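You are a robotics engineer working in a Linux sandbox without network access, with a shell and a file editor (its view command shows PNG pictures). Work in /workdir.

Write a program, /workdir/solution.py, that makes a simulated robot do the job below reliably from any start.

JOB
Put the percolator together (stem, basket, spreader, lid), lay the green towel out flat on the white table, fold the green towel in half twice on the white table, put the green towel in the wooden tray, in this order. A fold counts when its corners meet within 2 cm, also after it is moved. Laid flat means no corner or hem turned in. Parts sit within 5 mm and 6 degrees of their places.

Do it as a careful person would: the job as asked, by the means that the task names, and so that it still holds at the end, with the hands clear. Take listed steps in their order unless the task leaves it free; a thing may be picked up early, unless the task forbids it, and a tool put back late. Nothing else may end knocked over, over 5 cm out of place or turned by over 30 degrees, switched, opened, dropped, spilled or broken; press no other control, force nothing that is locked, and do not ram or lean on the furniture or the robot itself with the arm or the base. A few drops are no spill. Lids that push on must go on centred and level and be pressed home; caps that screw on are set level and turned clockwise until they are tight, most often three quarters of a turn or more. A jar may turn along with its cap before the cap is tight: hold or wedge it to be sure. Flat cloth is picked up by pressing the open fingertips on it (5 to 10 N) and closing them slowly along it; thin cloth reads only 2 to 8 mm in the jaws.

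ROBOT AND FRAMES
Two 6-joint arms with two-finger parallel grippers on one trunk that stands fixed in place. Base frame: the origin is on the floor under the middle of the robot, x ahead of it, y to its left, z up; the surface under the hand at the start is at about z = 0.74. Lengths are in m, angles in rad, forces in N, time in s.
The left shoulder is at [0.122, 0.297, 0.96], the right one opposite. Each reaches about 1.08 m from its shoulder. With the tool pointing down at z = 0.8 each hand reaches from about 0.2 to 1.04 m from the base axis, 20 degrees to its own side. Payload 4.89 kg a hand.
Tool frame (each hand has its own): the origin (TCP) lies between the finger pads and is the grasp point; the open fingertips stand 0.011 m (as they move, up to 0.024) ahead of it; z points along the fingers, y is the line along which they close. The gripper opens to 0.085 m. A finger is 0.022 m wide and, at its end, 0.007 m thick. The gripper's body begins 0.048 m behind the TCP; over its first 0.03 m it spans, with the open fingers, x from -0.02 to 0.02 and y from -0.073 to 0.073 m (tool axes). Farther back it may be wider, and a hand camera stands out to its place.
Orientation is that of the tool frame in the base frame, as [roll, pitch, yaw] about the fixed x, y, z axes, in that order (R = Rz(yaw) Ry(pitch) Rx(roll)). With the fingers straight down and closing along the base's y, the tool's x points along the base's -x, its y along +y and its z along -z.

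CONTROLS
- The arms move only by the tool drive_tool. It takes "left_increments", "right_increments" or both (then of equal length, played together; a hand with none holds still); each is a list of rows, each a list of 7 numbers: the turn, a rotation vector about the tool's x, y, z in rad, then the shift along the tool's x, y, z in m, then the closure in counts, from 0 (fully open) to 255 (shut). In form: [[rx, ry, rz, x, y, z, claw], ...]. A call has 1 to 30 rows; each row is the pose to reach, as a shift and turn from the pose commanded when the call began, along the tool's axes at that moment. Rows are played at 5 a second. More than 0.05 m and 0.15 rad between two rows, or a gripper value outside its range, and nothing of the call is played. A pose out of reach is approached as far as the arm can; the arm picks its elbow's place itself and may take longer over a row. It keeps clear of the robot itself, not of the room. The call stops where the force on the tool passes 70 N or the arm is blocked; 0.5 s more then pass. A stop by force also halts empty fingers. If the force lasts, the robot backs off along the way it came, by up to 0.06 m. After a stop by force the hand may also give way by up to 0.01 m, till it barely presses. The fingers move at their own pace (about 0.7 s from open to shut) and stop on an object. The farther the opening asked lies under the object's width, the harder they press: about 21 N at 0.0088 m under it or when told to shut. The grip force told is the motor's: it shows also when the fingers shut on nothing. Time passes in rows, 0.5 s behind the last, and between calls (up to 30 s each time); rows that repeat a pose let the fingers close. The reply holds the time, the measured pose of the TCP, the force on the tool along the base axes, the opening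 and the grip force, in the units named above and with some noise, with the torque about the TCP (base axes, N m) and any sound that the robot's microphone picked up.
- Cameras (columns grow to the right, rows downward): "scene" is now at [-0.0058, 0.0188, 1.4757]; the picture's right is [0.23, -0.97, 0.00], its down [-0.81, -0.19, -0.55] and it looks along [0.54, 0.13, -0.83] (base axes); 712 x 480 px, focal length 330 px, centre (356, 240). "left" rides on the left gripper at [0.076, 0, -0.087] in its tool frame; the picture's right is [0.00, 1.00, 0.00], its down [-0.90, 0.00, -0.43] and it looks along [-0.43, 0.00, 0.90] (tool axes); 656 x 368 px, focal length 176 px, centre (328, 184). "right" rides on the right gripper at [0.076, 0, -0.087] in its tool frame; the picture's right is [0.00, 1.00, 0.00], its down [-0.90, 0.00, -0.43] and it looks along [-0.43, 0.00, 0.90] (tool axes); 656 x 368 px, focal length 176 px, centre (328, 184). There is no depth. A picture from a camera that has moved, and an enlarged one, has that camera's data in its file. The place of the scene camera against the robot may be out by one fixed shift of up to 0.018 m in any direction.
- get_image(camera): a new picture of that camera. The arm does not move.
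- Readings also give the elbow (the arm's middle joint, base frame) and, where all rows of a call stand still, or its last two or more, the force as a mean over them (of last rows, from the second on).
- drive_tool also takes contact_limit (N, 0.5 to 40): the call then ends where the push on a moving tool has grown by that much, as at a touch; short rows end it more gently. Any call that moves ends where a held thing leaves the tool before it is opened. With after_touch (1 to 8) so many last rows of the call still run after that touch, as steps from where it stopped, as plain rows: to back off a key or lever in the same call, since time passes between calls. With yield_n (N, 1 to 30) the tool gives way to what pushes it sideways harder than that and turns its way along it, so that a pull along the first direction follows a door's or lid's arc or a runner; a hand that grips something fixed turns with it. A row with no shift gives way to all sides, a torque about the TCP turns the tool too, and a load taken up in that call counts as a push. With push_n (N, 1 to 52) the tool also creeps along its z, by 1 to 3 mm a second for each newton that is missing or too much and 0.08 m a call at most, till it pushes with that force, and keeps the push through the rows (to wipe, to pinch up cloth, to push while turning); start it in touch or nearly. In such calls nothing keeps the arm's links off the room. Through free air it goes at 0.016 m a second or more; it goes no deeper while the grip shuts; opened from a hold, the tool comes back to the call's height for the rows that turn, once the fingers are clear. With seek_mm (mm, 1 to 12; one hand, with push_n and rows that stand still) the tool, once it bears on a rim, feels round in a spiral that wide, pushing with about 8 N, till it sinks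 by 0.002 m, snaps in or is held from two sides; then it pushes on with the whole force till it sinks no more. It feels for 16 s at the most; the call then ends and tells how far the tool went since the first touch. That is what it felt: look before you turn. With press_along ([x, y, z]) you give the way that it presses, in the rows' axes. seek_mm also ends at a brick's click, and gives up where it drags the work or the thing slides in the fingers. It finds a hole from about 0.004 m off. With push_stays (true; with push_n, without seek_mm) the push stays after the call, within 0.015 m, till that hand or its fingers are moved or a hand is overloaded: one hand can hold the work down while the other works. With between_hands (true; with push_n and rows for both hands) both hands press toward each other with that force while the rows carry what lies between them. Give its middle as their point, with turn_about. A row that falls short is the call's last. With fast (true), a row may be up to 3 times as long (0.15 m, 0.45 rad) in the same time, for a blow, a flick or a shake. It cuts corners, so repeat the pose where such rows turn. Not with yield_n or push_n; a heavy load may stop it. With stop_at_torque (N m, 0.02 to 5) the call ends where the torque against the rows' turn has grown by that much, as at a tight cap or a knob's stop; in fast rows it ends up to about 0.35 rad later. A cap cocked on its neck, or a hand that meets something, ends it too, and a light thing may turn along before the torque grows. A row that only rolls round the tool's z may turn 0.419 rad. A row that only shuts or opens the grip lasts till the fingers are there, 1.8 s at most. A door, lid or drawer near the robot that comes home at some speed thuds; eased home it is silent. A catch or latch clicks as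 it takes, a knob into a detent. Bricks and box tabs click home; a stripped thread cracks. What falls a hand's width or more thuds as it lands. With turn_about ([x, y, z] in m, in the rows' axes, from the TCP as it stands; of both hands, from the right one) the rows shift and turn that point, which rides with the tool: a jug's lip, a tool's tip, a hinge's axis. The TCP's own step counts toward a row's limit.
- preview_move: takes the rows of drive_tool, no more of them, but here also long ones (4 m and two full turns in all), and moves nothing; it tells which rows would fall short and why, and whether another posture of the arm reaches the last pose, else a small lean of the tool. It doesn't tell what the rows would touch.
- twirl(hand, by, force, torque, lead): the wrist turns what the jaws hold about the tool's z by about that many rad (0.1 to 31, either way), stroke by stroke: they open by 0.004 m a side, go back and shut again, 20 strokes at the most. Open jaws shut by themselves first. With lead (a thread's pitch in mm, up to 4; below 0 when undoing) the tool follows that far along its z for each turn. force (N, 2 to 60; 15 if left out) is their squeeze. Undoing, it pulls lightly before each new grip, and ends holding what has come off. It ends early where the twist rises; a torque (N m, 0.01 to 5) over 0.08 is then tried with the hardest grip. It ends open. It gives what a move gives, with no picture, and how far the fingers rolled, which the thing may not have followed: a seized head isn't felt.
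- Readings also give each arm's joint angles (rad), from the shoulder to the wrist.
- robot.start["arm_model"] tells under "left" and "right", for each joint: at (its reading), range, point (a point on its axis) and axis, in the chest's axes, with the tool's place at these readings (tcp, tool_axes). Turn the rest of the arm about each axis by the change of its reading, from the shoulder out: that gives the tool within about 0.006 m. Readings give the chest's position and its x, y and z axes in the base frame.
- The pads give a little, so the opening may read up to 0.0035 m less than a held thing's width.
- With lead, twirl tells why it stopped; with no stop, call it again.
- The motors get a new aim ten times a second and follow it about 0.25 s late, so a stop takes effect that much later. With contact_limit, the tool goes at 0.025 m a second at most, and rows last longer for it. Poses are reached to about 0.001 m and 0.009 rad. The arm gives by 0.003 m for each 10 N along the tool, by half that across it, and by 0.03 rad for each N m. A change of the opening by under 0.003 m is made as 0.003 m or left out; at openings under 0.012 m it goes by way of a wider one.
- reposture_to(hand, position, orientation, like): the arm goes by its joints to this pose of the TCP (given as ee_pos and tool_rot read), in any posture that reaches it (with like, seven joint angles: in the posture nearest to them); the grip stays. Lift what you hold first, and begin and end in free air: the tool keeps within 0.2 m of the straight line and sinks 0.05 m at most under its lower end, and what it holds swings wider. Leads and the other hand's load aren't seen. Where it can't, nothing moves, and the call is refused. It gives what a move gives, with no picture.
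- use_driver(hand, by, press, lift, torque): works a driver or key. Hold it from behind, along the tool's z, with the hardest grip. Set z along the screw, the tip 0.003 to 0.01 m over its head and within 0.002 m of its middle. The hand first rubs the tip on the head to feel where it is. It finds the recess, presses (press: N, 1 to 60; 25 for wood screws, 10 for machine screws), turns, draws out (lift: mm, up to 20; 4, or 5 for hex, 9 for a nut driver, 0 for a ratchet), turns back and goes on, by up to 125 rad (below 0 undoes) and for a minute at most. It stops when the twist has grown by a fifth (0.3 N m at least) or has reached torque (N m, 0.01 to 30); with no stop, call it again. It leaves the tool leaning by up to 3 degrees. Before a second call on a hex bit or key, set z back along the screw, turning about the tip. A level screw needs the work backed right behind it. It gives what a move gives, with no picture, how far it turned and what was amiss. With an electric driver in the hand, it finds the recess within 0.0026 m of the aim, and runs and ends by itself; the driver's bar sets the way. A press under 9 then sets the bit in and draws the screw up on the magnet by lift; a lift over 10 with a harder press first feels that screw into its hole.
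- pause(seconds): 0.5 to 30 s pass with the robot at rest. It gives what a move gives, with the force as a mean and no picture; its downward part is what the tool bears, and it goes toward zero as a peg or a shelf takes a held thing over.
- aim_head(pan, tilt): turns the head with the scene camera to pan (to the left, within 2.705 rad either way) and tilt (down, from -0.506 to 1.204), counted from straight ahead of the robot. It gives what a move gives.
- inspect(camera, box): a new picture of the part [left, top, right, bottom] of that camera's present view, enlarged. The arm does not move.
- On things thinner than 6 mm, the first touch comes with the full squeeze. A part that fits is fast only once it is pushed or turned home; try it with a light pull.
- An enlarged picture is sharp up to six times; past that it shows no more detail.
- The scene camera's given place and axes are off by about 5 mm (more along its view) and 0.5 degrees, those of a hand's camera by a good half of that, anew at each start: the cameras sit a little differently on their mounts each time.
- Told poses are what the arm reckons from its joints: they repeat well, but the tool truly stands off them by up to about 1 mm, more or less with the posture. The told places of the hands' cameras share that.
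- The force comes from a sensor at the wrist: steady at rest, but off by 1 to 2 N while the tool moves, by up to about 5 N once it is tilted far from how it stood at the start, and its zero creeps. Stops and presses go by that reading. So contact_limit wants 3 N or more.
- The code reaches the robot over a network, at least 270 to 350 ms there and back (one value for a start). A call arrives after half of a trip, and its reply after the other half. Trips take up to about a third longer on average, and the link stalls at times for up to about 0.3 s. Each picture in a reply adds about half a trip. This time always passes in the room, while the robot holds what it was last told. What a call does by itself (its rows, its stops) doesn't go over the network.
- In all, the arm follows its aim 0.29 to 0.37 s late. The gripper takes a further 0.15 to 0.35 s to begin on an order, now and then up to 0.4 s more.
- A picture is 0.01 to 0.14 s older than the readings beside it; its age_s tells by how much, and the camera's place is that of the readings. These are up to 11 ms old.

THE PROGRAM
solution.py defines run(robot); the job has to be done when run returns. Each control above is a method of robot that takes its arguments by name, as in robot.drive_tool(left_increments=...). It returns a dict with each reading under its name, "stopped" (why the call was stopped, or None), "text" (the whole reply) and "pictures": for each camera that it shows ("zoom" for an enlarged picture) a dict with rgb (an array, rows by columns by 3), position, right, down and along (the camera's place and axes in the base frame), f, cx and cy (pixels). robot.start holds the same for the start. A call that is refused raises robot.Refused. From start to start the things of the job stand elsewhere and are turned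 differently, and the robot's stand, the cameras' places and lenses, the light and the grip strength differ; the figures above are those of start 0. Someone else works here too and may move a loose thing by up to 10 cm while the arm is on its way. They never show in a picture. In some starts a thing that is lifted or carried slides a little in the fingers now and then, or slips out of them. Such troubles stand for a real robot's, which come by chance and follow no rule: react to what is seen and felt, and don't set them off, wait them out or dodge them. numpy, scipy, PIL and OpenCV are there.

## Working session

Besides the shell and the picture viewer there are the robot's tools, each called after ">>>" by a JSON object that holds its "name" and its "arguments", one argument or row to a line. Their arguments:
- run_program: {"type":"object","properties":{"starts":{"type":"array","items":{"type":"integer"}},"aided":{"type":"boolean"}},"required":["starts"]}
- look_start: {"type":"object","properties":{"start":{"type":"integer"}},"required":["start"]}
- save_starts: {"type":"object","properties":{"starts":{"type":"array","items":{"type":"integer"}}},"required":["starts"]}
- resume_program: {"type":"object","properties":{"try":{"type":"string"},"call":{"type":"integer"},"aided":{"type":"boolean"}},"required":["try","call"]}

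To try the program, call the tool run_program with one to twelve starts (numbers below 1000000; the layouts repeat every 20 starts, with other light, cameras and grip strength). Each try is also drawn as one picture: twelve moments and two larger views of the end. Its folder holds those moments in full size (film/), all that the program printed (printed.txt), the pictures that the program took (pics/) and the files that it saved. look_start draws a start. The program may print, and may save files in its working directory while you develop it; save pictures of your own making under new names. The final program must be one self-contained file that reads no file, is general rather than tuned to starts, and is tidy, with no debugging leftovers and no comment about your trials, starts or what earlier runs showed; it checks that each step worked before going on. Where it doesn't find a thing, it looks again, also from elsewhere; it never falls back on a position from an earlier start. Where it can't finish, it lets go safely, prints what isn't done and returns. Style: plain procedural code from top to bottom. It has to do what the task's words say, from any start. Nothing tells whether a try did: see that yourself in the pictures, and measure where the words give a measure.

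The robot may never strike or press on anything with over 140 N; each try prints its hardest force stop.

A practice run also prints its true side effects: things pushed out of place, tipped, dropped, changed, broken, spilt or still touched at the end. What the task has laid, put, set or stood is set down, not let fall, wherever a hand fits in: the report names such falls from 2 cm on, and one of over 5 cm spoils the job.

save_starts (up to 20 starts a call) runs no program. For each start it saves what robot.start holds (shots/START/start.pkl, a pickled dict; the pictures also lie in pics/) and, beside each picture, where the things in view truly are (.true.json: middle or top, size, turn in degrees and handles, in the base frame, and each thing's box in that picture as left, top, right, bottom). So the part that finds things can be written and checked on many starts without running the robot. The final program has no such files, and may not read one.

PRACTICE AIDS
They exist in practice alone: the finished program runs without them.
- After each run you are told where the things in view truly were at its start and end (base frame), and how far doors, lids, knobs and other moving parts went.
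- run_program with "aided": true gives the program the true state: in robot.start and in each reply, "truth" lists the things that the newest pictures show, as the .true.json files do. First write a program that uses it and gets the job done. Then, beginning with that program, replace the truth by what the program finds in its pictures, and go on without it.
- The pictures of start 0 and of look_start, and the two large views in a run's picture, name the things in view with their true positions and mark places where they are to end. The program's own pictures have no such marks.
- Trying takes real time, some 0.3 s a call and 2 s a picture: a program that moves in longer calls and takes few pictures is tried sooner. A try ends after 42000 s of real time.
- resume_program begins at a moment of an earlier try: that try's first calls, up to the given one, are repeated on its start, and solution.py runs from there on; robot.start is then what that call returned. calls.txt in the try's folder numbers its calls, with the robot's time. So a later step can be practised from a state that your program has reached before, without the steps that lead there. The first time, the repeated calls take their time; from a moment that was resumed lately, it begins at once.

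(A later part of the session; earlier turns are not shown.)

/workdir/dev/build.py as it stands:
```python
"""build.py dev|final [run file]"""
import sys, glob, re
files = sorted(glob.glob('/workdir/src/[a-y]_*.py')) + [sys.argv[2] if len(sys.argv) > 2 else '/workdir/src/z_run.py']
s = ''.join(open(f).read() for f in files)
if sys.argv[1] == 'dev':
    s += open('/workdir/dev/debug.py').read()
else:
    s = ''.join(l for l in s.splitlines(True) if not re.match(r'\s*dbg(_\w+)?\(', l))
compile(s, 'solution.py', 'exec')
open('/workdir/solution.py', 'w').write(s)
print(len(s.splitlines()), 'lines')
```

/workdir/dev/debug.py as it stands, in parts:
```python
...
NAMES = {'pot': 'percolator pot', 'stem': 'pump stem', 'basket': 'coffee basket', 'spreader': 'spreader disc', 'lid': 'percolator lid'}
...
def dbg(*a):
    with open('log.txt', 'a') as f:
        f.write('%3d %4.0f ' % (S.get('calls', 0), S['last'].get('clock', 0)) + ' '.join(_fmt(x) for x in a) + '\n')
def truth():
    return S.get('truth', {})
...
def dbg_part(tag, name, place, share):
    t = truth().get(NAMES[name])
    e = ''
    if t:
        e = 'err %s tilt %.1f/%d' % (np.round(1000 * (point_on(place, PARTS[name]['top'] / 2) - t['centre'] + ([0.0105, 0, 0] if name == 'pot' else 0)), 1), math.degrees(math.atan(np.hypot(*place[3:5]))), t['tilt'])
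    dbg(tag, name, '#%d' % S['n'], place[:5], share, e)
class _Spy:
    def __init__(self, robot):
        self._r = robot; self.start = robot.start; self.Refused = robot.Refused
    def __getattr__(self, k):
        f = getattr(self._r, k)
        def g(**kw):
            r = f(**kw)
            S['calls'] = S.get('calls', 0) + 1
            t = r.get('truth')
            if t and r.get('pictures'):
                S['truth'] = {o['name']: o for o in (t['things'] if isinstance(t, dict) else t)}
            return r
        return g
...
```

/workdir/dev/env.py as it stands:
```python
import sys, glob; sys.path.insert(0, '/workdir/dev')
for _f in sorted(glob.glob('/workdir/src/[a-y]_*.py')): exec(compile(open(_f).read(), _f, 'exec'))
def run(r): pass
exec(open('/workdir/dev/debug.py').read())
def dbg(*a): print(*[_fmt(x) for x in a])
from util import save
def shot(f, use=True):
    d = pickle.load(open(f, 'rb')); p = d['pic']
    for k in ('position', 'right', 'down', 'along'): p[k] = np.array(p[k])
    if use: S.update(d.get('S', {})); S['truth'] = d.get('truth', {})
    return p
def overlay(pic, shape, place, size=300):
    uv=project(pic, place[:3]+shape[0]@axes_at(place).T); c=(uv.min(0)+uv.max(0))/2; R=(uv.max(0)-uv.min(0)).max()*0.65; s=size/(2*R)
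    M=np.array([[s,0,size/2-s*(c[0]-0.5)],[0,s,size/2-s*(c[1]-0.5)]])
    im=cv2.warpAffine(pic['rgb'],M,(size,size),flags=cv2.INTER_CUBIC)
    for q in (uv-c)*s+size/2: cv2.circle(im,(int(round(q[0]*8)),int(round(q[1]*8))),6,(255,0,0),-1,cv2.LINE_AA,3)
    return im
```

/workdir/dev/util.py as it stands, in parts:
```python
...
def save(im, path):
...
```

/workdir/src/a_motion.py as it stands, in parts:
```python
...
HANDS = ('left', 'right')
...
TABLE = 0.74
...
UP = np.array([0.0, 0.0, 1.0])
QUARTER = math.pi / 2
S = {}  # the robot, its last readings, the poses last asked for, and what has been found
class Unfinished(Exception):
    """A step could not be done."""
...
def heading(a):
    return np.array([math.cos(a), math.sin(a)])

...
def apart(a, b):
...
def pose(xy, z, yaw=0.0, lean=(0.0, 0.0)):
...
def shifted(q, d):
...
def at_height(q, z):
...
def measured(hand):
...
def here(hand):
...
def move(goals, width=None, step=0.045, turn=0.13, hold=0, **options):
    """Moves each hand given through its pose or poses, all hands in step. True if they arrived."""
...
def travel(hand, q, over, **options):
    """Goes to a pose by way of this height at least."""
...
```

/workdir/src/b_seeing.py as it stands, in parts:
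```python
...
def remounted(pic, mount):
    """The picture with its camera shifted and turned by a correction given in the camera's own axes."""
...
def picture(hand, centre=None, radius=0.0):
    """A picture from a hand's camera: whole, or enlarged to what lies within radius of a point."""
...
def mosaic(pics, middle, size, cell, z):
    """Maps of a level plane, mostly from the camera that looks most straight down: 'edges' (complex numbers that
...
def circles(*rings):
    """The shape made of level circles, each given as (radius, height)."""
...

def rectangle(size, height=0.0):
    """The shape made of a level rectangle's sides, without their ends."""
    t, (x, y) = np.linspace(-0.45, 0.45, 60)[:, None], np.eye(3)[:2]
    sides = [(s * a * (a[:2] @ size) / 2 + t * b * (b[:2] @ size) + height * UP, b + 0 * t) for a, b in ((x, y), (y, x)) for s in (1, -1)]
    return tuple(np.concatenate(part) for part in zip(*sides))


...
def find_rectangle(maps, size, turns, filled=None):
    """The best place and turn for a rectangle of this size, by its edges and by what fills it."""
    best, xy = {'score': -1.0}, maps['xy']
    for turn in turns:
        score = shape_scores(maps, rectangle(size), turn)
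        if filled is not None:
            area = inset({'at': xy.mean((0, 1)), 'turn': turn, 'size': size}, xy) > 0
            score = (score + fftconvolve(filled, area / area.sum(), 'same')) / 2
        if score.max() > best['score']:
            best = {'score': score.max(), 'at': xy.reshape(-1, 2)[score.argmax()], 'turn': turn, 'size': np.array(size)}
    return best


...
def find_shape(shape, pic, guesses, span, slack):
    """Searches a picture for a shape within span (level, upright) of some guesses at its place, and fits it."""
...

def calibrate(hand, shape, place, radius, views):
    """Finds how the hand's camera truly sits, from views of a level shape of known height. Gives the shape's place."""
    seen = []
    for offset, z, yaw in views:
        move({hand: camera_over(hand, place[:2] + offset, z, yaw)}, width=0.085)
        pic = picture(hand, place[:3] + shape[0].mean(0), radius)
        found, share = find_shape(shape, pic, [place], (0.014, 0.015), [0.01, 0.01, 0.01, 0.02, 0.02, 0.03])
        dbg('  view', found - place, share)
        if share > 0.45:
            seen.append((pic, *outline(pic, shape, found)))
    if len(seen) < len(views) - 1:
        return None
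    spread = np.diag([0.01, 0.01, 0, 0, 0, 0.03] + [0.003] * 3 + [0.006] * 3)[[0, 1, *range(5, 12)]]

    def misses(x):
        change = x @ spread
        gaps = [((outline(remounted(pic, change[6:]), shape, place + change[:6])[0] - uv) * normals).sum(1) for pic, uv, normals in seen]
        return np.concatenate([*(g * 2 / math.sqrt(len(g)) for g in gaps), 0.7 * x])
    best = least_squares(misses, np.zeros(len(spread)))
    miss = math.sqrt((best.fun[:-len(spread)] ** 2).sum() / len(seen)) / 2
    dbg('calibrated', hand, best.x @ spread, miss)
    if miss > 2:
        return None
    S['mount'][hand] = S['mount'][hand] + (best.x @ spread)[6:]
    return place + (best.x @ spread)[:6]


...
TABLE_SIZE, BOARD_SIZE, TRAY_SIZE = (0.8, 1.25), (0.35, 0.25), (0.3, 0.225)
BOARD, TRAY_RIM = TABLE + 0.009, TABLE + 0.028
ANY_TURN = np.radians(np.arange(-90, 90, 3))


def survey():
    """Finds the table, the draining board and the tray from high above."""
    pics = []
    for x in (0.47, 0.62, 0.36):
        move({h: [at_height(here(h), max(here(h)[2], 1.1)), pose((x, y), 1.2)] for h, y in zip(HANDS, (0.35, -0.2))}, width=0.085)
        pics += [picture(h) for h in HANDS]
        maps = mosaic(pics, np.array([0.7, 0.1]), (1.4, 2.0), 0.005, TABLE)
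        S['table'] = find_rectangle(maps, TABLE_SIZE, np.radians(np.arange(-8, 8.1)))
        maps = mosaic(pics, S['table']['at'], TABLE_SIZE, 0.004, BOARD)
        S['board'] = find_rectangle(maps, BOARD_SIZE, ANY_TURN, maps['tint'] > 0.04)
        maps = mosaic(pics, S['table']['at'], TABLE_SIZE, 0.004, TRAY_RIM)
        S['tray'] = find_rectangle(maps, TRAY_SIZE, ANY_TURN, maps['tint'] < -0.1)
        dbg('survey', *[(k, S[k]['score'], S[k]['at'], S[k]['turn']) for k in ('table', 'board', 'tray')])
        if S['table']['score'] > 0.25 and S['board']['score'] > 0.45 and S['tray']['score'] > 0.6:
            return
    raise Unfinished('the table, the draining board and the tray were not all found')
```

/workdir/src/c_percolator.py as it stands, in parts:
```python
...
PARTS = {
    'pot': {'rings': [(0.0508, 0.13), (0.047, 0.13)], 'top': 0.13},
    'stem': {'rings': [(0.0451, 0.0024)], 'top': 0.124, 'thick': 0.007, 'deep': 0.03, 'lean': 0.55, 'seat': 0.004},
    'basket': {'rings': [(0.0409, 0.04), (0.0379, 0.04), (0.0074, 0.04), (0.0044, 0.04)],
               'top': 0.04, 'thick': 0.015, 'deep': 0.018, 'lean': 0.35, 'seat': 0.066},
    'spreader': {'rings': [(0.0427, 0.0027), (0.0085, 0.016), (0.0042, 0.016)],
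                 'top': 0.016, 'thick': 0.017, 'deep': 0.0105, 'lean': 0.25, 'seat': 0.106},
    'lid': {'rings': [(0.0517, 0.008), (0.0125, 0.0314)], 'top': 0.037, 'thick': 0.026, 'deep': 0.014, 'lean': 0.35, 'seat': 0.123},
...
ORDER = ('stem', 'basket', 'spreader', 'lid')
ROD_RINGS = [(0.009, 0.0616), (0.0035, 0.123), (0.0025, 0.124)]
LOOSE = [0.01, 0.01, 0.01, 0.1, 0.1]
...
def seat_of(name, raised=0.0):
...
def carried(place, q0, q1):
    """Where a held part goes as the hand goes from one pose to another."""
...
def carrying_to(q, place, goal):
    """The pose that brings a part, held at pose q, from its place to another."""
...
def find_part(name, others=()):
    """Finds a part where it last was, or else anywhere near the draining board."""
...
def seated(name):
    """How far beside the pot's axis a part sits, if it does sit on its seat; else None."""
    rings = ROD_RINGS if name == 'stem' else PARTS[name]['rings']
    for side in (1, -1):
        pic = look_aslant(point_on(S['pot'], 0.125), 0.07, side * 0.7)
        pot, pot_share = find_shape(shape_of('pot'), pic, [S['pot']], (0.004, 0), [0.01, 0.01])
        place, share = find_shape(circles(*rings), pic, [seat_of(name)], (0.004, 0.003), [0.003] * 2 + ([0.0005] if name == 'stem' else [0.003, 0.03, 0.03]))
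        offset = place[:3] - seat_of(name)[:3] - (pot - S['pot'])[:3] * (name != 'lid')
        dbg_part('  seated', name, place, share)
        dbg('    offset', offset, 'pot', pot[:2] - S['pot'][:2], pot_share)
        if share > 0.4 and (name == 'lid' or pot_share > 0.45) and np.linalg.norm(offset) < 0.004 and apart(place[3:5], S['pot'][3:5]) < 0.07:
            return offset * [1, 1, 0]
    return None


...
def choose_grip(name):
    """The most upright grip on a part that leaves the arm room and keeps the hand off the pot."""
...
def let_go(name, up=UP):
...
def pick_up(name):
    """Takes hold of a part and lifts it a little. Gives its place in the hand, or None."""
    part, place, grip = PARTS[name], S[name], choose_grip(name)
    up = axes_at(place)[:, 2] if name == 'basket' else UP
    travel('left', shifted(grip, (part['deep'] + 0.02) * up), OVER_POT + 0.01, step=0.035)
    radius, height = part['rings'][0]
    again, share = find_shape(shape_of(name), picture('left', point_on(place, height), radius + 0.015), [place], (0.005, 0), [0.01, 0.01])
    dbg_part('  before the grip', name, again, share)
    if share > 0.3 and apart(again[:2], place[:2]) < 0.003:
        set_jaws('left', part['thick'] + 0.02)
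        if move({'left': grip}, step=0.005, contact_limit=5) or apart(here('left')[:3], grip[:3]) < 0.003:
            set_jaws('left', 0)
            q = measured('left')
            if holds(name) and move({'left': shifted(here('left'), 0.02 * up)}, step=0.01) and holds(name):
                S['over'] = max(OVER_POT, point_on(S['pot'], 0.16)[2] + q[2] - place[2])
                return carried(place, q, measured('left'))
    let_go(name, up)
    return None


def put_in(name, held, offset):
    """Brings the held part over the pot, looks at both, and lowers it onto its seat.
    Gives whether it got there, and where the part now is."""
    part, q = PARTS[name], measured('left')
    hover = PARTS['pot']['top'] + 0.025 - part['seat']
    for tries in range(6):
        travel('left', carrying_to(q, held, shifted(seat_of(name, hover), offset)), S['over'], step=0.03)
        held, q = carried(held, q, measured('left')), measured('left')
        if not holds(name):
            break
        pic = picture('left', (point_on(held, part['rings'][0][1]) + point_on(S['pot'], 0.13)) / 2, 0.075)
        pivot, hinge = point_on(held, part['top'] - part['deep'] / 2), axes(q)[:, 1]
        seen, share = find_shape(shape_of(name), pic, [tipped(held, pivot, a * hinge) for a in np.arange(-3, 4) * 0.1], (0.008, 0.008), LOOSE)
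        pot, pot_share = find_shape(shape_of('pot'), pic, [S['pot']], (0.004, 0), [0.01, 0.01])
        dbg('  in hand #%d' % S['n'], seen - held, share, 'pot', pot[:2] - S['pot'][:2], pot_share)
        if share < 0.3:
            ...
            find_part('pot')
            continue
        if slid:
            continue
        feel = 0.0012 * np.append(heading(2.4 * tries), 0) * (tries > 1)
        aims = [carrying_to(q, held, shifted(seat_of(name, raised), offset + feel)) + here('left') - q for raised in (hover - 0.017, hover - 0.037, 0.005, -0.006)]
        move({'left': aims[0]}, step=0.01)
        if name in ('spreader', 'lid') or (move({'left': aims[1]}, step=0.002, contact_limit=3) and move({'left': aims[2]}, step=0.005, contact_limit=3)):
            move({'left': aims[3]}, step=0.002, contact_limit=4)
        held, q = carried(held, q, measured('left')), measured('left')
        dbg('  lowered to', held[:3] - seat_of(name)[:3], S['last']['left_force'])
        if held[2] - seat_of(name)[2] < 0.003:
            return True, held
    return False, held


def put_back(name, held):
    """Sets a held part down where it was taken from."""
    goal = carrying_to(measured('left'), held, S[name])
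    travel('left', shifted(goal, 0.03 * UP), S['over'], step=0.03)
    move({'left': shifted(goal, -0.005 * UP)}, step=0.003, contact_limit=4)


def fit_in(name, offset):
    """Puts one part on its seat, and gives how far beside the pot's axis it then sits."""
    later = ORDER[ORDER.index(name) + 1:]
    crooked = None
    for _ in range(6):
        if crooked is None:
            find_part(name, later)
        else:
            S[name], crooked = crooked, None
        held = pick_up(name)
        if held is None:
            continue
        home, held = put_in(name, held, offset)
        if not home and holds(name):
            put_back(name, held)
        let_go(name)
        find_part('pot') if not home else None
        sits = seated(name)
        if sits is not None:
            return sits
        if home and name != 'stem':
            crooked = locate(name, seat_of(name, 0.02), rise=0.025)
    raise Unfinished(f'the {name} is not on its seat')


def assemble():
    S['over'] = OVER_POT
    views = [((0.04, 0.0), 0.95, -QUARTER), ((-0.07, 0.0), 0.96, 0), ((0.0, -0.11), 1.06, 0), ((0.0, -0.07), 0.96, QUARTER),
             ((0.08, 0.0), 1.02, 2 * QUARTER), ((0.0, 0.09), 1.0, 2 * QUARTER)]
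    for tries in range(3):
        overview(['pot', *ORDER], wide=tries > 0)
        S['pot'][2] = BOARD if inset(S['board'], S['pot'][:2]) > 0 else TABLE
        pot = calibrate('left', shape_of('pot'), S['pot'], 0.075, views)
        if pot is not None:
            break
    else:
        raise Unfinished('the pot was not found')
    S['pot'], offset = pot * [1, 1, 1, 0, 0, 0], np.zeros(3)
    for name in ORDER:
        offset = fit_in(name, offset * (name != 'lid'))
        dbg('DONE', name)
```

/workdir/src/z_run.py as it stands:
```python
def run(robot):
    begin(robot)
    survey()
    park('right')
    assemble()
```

View /tmp/a.png

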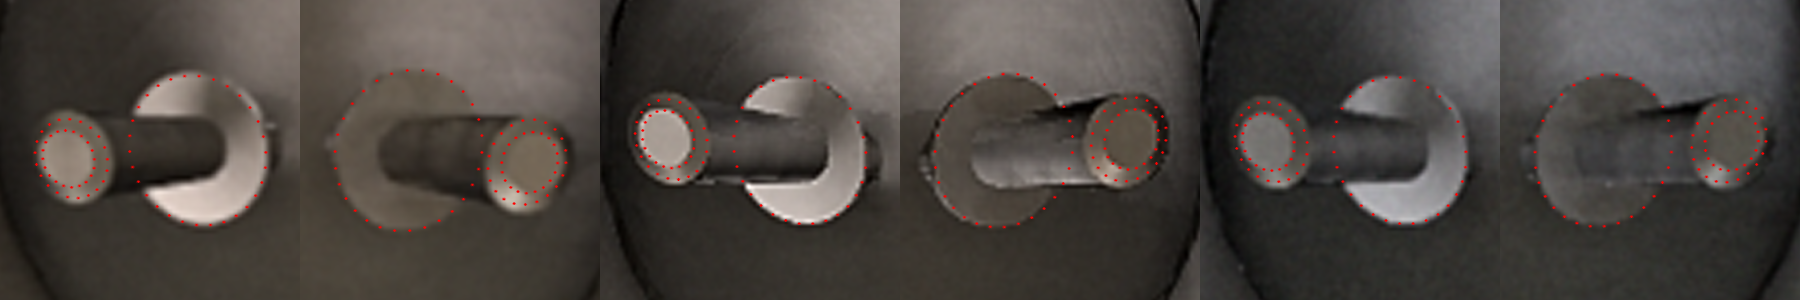

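```bash
cd /workdir && python3 - <<'E'
exec(open('/workdir/dev/env.py').read())
import re
shots=[('041_start0',17),('041_start0',18),('041_start18',17),('041_start18',18),('041_start6',17),('041_start6',18),('041_start0',23),('041_start18',23),('041_start0',28)]
for rings in ([(0.009,0.0616),(0.004,0.122),(0.0026,0.124)],[(0.009,0.0616),(0.004,0.1215),(0.0025,0.124)],[(0.009,0.0616),(0.0039,0.121),(0.0026,0.124)],[(0.009,0.062),(0.004,0.1205),(0.0025,0.124)]):
    out=[]
    for run,n in shots:
        pic=shot('runs/%s/shot%03d.pkl'%(run,n))
        place, share = find_shape(circles(*rings), pic, [seat_of('stem')], (0.004, 0), [0.003] * 2)
        t=S['truth'].get(NAMES['stem'])
        out.append('%.2f(%s)'%(share, '%.1f %.1f'%tuple(1000*(place[:2]-t['centre'][:2])) if t else ''))
    print(rings,' '.join(out))
E
```

```text
[(0.009, 0.0616), (0.004, 0.122), (0.0026, 0.124)] 0.68(-0.3 0.5) 0.67(0.2 0.3) 0.76(-0.8 0.9) 0.62(-0.6 0.6) 0.69(-0.2 0.6) 0.60(-0.0 0.7) 0.44(0.1 -0.2) 0.49(-1.0 1.0) 0.50(0.4 -0.1)
[(0.009, 0.0616), (0.004, 0.1215), (0.0025, 0.124)] 0.65(-0.3 0.5) 0.62(0.2 0.3) 0.75(-0.8 0.9) 0.61(-0.5 0.7) 0.67(-0.2 0.6) 0.56(0.1 0.7) 0.44(-0.0 -0.2) 0.49(-1.1 1.0) 0.50(0.3 -0.0)
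[(0.009, 0.0616), (0.0039, 0.121), (0.0026, 0.124)] 0.71(-0.3 0.5) 0.64(0.2 0.2) 0.67(-0.8 0.9) 0.54(-0.7 0.6) 0.62(-0.2 0.6) 0.60(-0.0 0.7) 0.35(-0.3 -0.4) 0.46(-1.2 1.0) 0.42(0.3 -0.0)
[(0.009, 0.062), (0.004, 0.1205), (0.0025, 0.124)] 0.75(-0.4 0.5) 0.64(0.3 0.3) 0.62(-0.8 0.9) 0.53(-0.5 0.7) 0.64(-0.2 0.6) 0.54(-0.1 0.7) 0.33(-0.5 -0.4) 0.36(-1.1 1.0) 0.44(0.2 0.0)
```

```bash
cd /workdir && python3 - <<'E'
import re
p='src/b_seeing.py'; s=open(p).read()
s=s.replace('''def rectangle(size, height=0.0):
    """The shape made of a level rectangle's sides, without their ends."""
    t, (x, y) = np.linspace(-0.45, 0.45, 60)[:, None], np.eye(3)[:2]
    sides = [(s * a * (a[:2] @ size) / 2 + t * b * (b[:2] @ size) + height * UP, b + 0 * t) for a, b in ((x, y), (y, x)) for s in (1, -1)]
''','''def rectangles(*sizes):
    """The shape made of level rectangles' sides, without their ends."""
    t, (x, y) = np.linspace(-0.45, 0.45, 60)[:, None], np.eye(3)[:2]
    sides = [(s * a * (a[:2] @ size) / 2 + t * b * (b[:2] @ size), b + 0 * t) for size in sizes for a, b in ((x, y), (y, x)) for s in (1, -1)]
''').replace("rectangle(size), turn)","rectangles(size), turn)")
i=s.index('def survey():')
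s=s[:i]+'''def find_furniture():
    """Finds the table, the draining board and the tray in the pictures from high above. True if all are there."""
    pics = [remounted(pic, S['mount'][hand]) for hand, pic in S['survey']]
    maps = mosaic(pics, np.array([0.7, 0.1]), (1.4, 2.0), 0.005, TABLE)
    S['table'] = find_rectangle(maps, TABLE_SIZE, np.radians(np.arange(-8, 8.1)))
    maps = mosaic(pics, S['table']['at'], TABLE_SIZE, 0.004, BOARD)
    S['board'] = find_rectangle(maps, BOARD_SIZE, ANY_TURN, maps['tint'] > 0.04)
    maps = mosaic(pics, S['table']['at'], TABLE_SIZE, 0.004, TRAY_RIM)
    S['tray'] = find_rectangle(maps, TRAY_SIZE, ANY_TURN, maps['tint'] < -0.1)
    dbg_furniture()
    return S['table']['score'] > 0.25 and S['board']['score'] > 0.45 and S['tray']['score'] > 0.6


def survey():
    """Looks over the whole table, and trues the right hand's camera on the tray's rim."""
    S['survey'] = []
    for x in (0.47, 0.62, 0.36):
        move({h: [at_height(here(h), max(here(h)[2], 1.1)), pose((x, y), 1.2)] for h, y in zip(HANDS, (0.35, -0.2))}, width=0.085)
        S['survey'] += [(h, picture(h)) for h in HANDS]
        if find_furniture():
            break
    else:
        raise Unfinished('the table, the draining board and the tray were not all found')
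    views = [((-0.06, 0.0), 1.08, 0), ((0.0, -0.04), 1.0, QUARTER), ((0.1, 0.0), 1.06, 1.7 * QUARTER), ((0.0, 0.04), 1.0, -QUARTER), ((0.0, -0.1), 1.15, 0)]
    calibrate('right', TRAY_SHAPE, tray_place(), 0.22, views)
'''
s=s.replace('''ANY_TURN = np.radians(np.arange(-90, 90, 3))
''','''TRAY_SHAPE = rectangles(TRAY_SIZE, np.array(TRAY_SIZE) - 0.012)
ANY_TURN = np.radians(np.arange(-90, 90, 3))


def tray_place():
    return np.array([*S['tray']['at'], TRAY_RIM, 0, 0, S['tray']['turn']])
''')
open(p,'w').write(s)

p='src/c_percolator.py'; s=open(p).read()
s=s.replace("'seat': 0.066}","'seat': 0.064}").replace("'seat': 0.106}","'seat': 0.104}")
s=s.replace("ROD_RINGS = [(0.009, 0.0616), (0.0035, 0.123), (0.0025, 0.124)]","ROD_RINGS = [(0.009, 0.0616), (0.004, 0.122), (0.0026, 0.124)]")
a=s.index("        place, share = find_shape(circles(*rings), pic, [seat_of(name)]"); b=s.index("            return offset * [1, 1, 0]")
s=s[:a]+'''        place, share = find_shape(circles(*rings), pic, [seat_of(name)], (0.004, 0.003 * (name != 'stem')), [0.003] * 2 + [0.003, 0.03, 0.03] * (name != 'stem'))
        hub_share = find_shape(circles(*rings[-2 + (name == 'lid'):]), pic, [place], (0, 0), [0.0005] * 2)[1]
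        offset = place[:3] - seat_of(name)[:3] - (pot - S['pot'])[:3] * (name != 'lid')
        dbg_part('  seated', name, place, share)
        dbg('    offset', offset, 'hub', hub_share, 'pot', pot[:2] - S['pot'][:2], pot_share)
        if share > 0.5 and hub_share > 0.35 and (name == 'lid' or pot_share > 0.45) and np.linalg.norm(offset) < 0.004 and apart(place[3:5], S['pot'][3:5]) < 0.07:
'''+s[b:]
s=s.replace('''    part, place, grip = PARTS[name], S[name], choose_grip(name)
''','''    part, place, grip = PARTS[name], S[name], choose_grip(name)
    S['grip'] = grip
''')
s=s.replace('''        travel('left', carrying_to(q, held, shifted(seat_of(name, hover), offset)), S['over'], step=0.03)
''','''        travel('left', carrying_to(q, held, shifted(seat_of(name, hover), 0.015 * heading(q[3]))), S['over'], step=0.03)
''')
s=s.replace('''            move({'left': aims[3]}, step=0.002, contact_limit=4)
''','''            move({'left': aims[3]}, step=0.002, contact_limit=4)
        if name == 'lid' and here('left')[2] < aims[2][2] - 0.002:
            move({'left': aims[3]}, step=0.001, contact_limit=10)
''')
s=s.replace('''    goal = carrying_to(measured('left'), held, S[name])
''','''    goal = carrying_to(S['grip'], carried(held, measured('left'), S['grip']), S[name])
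''')
s=s.replace('''        let_go(name)
        find_part('pot') if not home else None
        sits''','''        let_go(name)
        if not home:
            find_part('pot')
        sits''')
s=s.replace('''    S['pot'], offset = pot * [1, 1, 1, 0, 0, 0], np.zeros(3)
''','''    S['pot'], offset = pot * [1, 1, 1, 0, 0, 0], np.zeros(3)
    find_furniture()
''')
open(p,'w').write(s)

p='dev/debug.py'; s=open(p).read()
s=s.replace('''class _Spy:''','''def dbg_furniture():
    S.setdefault('furn', {}).update({k: v for k, v in truth().items() if k in FURN.values()})
    dbg('furniture', *[(k, S[k]['score'], S[k]['at'], S[k]['turn'], 'err', np.round(1000 * (S[k]['at'] - S['furn'][n]['centre'][:2])) if n in S['furn'] else '?') for k, n in FURN.items()])
FURN = {'table': 'white table', 'board': 'draining board', 'tray': 'wooden tray'}
class _Spy:''')
open(p,'w').write(s)
E
python3 - <<'E'
exec(open('/workdir/dev/env.py').read())
p=shot('runs/041_start0/shot002.pkl'); print(list(S['truth'].keys()), [ (k,list(v.keys())) for k,v in S['truth'].items() if 'table' in k or 'board' in k or 'tray' in k])
p=shot('runs/041_start0/shot010.pkl'); p=shot('runs/041_start0/shot002.pkl',False)
place,share=find_shape(TRAY_SHAPE,p,[tray_place()],(0.014,0.015),[0.01, 0.01, 0.01, 0.02, 0.02, 0.03]); print(place,share)
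save(overlay(p,TRAY_SHAPE,place,700),'/tmp/a.png')
E
```

```text
['pump stem', 'coffee basket', 'spreader disc', 'percolator lid', 'green towel', 'white table', 'linen tray', 'percolator pot'] [('white table', ['name', 'top', 'size', 'yaw']), ('linen tray', ['name', 'top', 'size', 'yaw'])]
[ 0.5559 -0.2432  0.761   0.0059 -0.0566  0.2859] 0.6333333333333333
```

View /tmp/a.png

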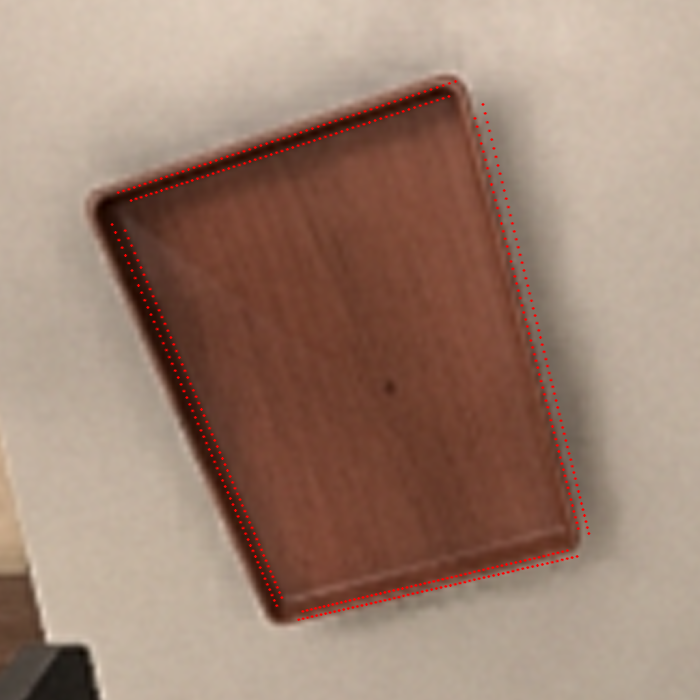

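```bash
cd /workdir && python3 - <<'E'
p='src/b_seeing.py'; s=open(p).read()
s=s.replace('''def rectangles(*sizes):
    """The shape made of level rectangles' sides, without their ends."""
    t, (x, y) = np.linspace(-0.45, 0.45, 60)[:, None], np.eye(3)[:2]
    sides = [(s * a * (a[:2] @ size) / 2 + t * b * (b[:2] @ size), b + 0 * t) for size in sizes for a, b in ((x, y), (y, x)) for s in (1, -1)]
''','''def rectangle(size):
    """The shape made of a level rectangle's sides, without their ends."""
    t, (x, y) = np.linspace(-0.45, 0.45, 60)[:, None], np.eye(3)[:2]
    sides = [(s * a * (a[:2] @ size) / 2 + t * b * (b[:2] @ size), b + 0 * t) for a, b in ((x, y), (y, x)) for s in (1, -1)]
''').replace("rectangles(size), turn)","rectangle(size), turn)")
s=s.replace('''TRAY_SHAPE = rectangles(TRAY_SIZE, np.array(TRAY_SIZE) - 0.012)
''','')
s=s.replace('''def tray_place():
    return np.array([*S['tray']['at'], TRAY_RIM, 0, 0, S['tray']['turn']])
''','''def wood_only(pic):
    """The picture with wood in one even shade and all else in another."""
    tone = np.log(cv2.GaussianBlur(pic['rgb'].astype(np.float32), (0, 0), 0.6) + 20)
    hue = tone[..., 0] - tone[..., 1]
    wood = np.clip((hue - np.median(hue[tone[..., 1] > np.percentile(tone[..., 1], 70)])) / 0.16 - 0.15, 0, 1)
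    return dict(pic, rgb=np.dstack([120 + 40 * wood] * 3))


def find_tray(pic):
    place = np.array([*S['tray']['at'], TRAY_RIM, 0, 0, S['tray']['turn']])
    return find_shape(rectangle(TRAY_SIZE), wood_only(pic), [place], (0.01, 0), [0.01, 0.01, 0, 0, 0, 0.03])
''')
s=s.replace("def calibrate(hand, shape, place, radius, views):","def calibrate(hand, shape, place, radius, views, prepare=dict):")
s=s.replace("        pic = picture(hand, place[:3] + shape[0].mean(0), radius)\n","        pic = prepare(picture(hand, place[:3] + shape[0].mean(0), radius))\n")
s=s.replace('''    views = [((-0.06, 0.0), 1.08, 0), ((0.0, -0.04), 1.0, QUARTER), ((0.1, 0.0), 1.06, 1.7 * QUARTER), ((0.0, 0.04), 1.0, -QUARTER), ((0.0, -0.1), 1.15, 0)]
    calibrate('right', TRAY_SHAPE, tray_place(), 0.22, views)
''','''    views = [((-0.04, 0.0), 1.12, 0), ((0.0, 0.05), 0.98, -QUARTER), ((-0.03, 0.0), 0.98, 0), ((0.0, -0.05), 0.98, QUARTER), ((0.06, 0.0), 1.04, 1.6 * QUARTER)]
    calibrate('right', rectangle(TRAY_SIZE), np.array([*S['tray']['at'], TRAY_RIM, 0, 0, S['tray']['turn']]), 0.2, views, wood_only)
''')
a=s.index("def find_tray(pic):"); b=s.index("def find_furniture")
s=s[:a]+s[b:]
open(p,'w').write(s)
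p='dev/debug.py'; s=open(p).read()
s=s.replace("S['furn'][n]['centre'][:2]","S['furn'][n]['top'][:2]").replace("{'table': 'white table', 'board': 'draining board', 'tray': 'wooden tray'}","{'table': 'white table', 'board': 'draining board', 'tray': 'linen tray'}")
open(p,'w').write(s)
E
python3 - <<'E'
exec(open('/workdir/dev/env.py').read())
p=shot('runs/041_start0/shot010.pkl'); p=shot('runs/041_start0/shot002.pkl',False)
place,share=find_shape(rectangle(TRAY_SIZE),wood_only(p),[np.array([*S['tray']['at'], TRAY_RIM, 0, 0, S['tray']['turn']])],(0.014,0.015),[0.01, 0.01, 0.01, 0.02, 0.02, 0.03]); print(place,share, S['truth']['linen tray'])
E
python3 dev/build.py dev
```

```text
[ 0.5522 -0.249   0.7721 -0.0061 -0.0058  0.2882] 1.0 {'name': 'linen tray', 'top': [0.554, -0.25, 0.745], 'size': [0.213, 0.288], 'yaw': -73.0}
805 lines
```

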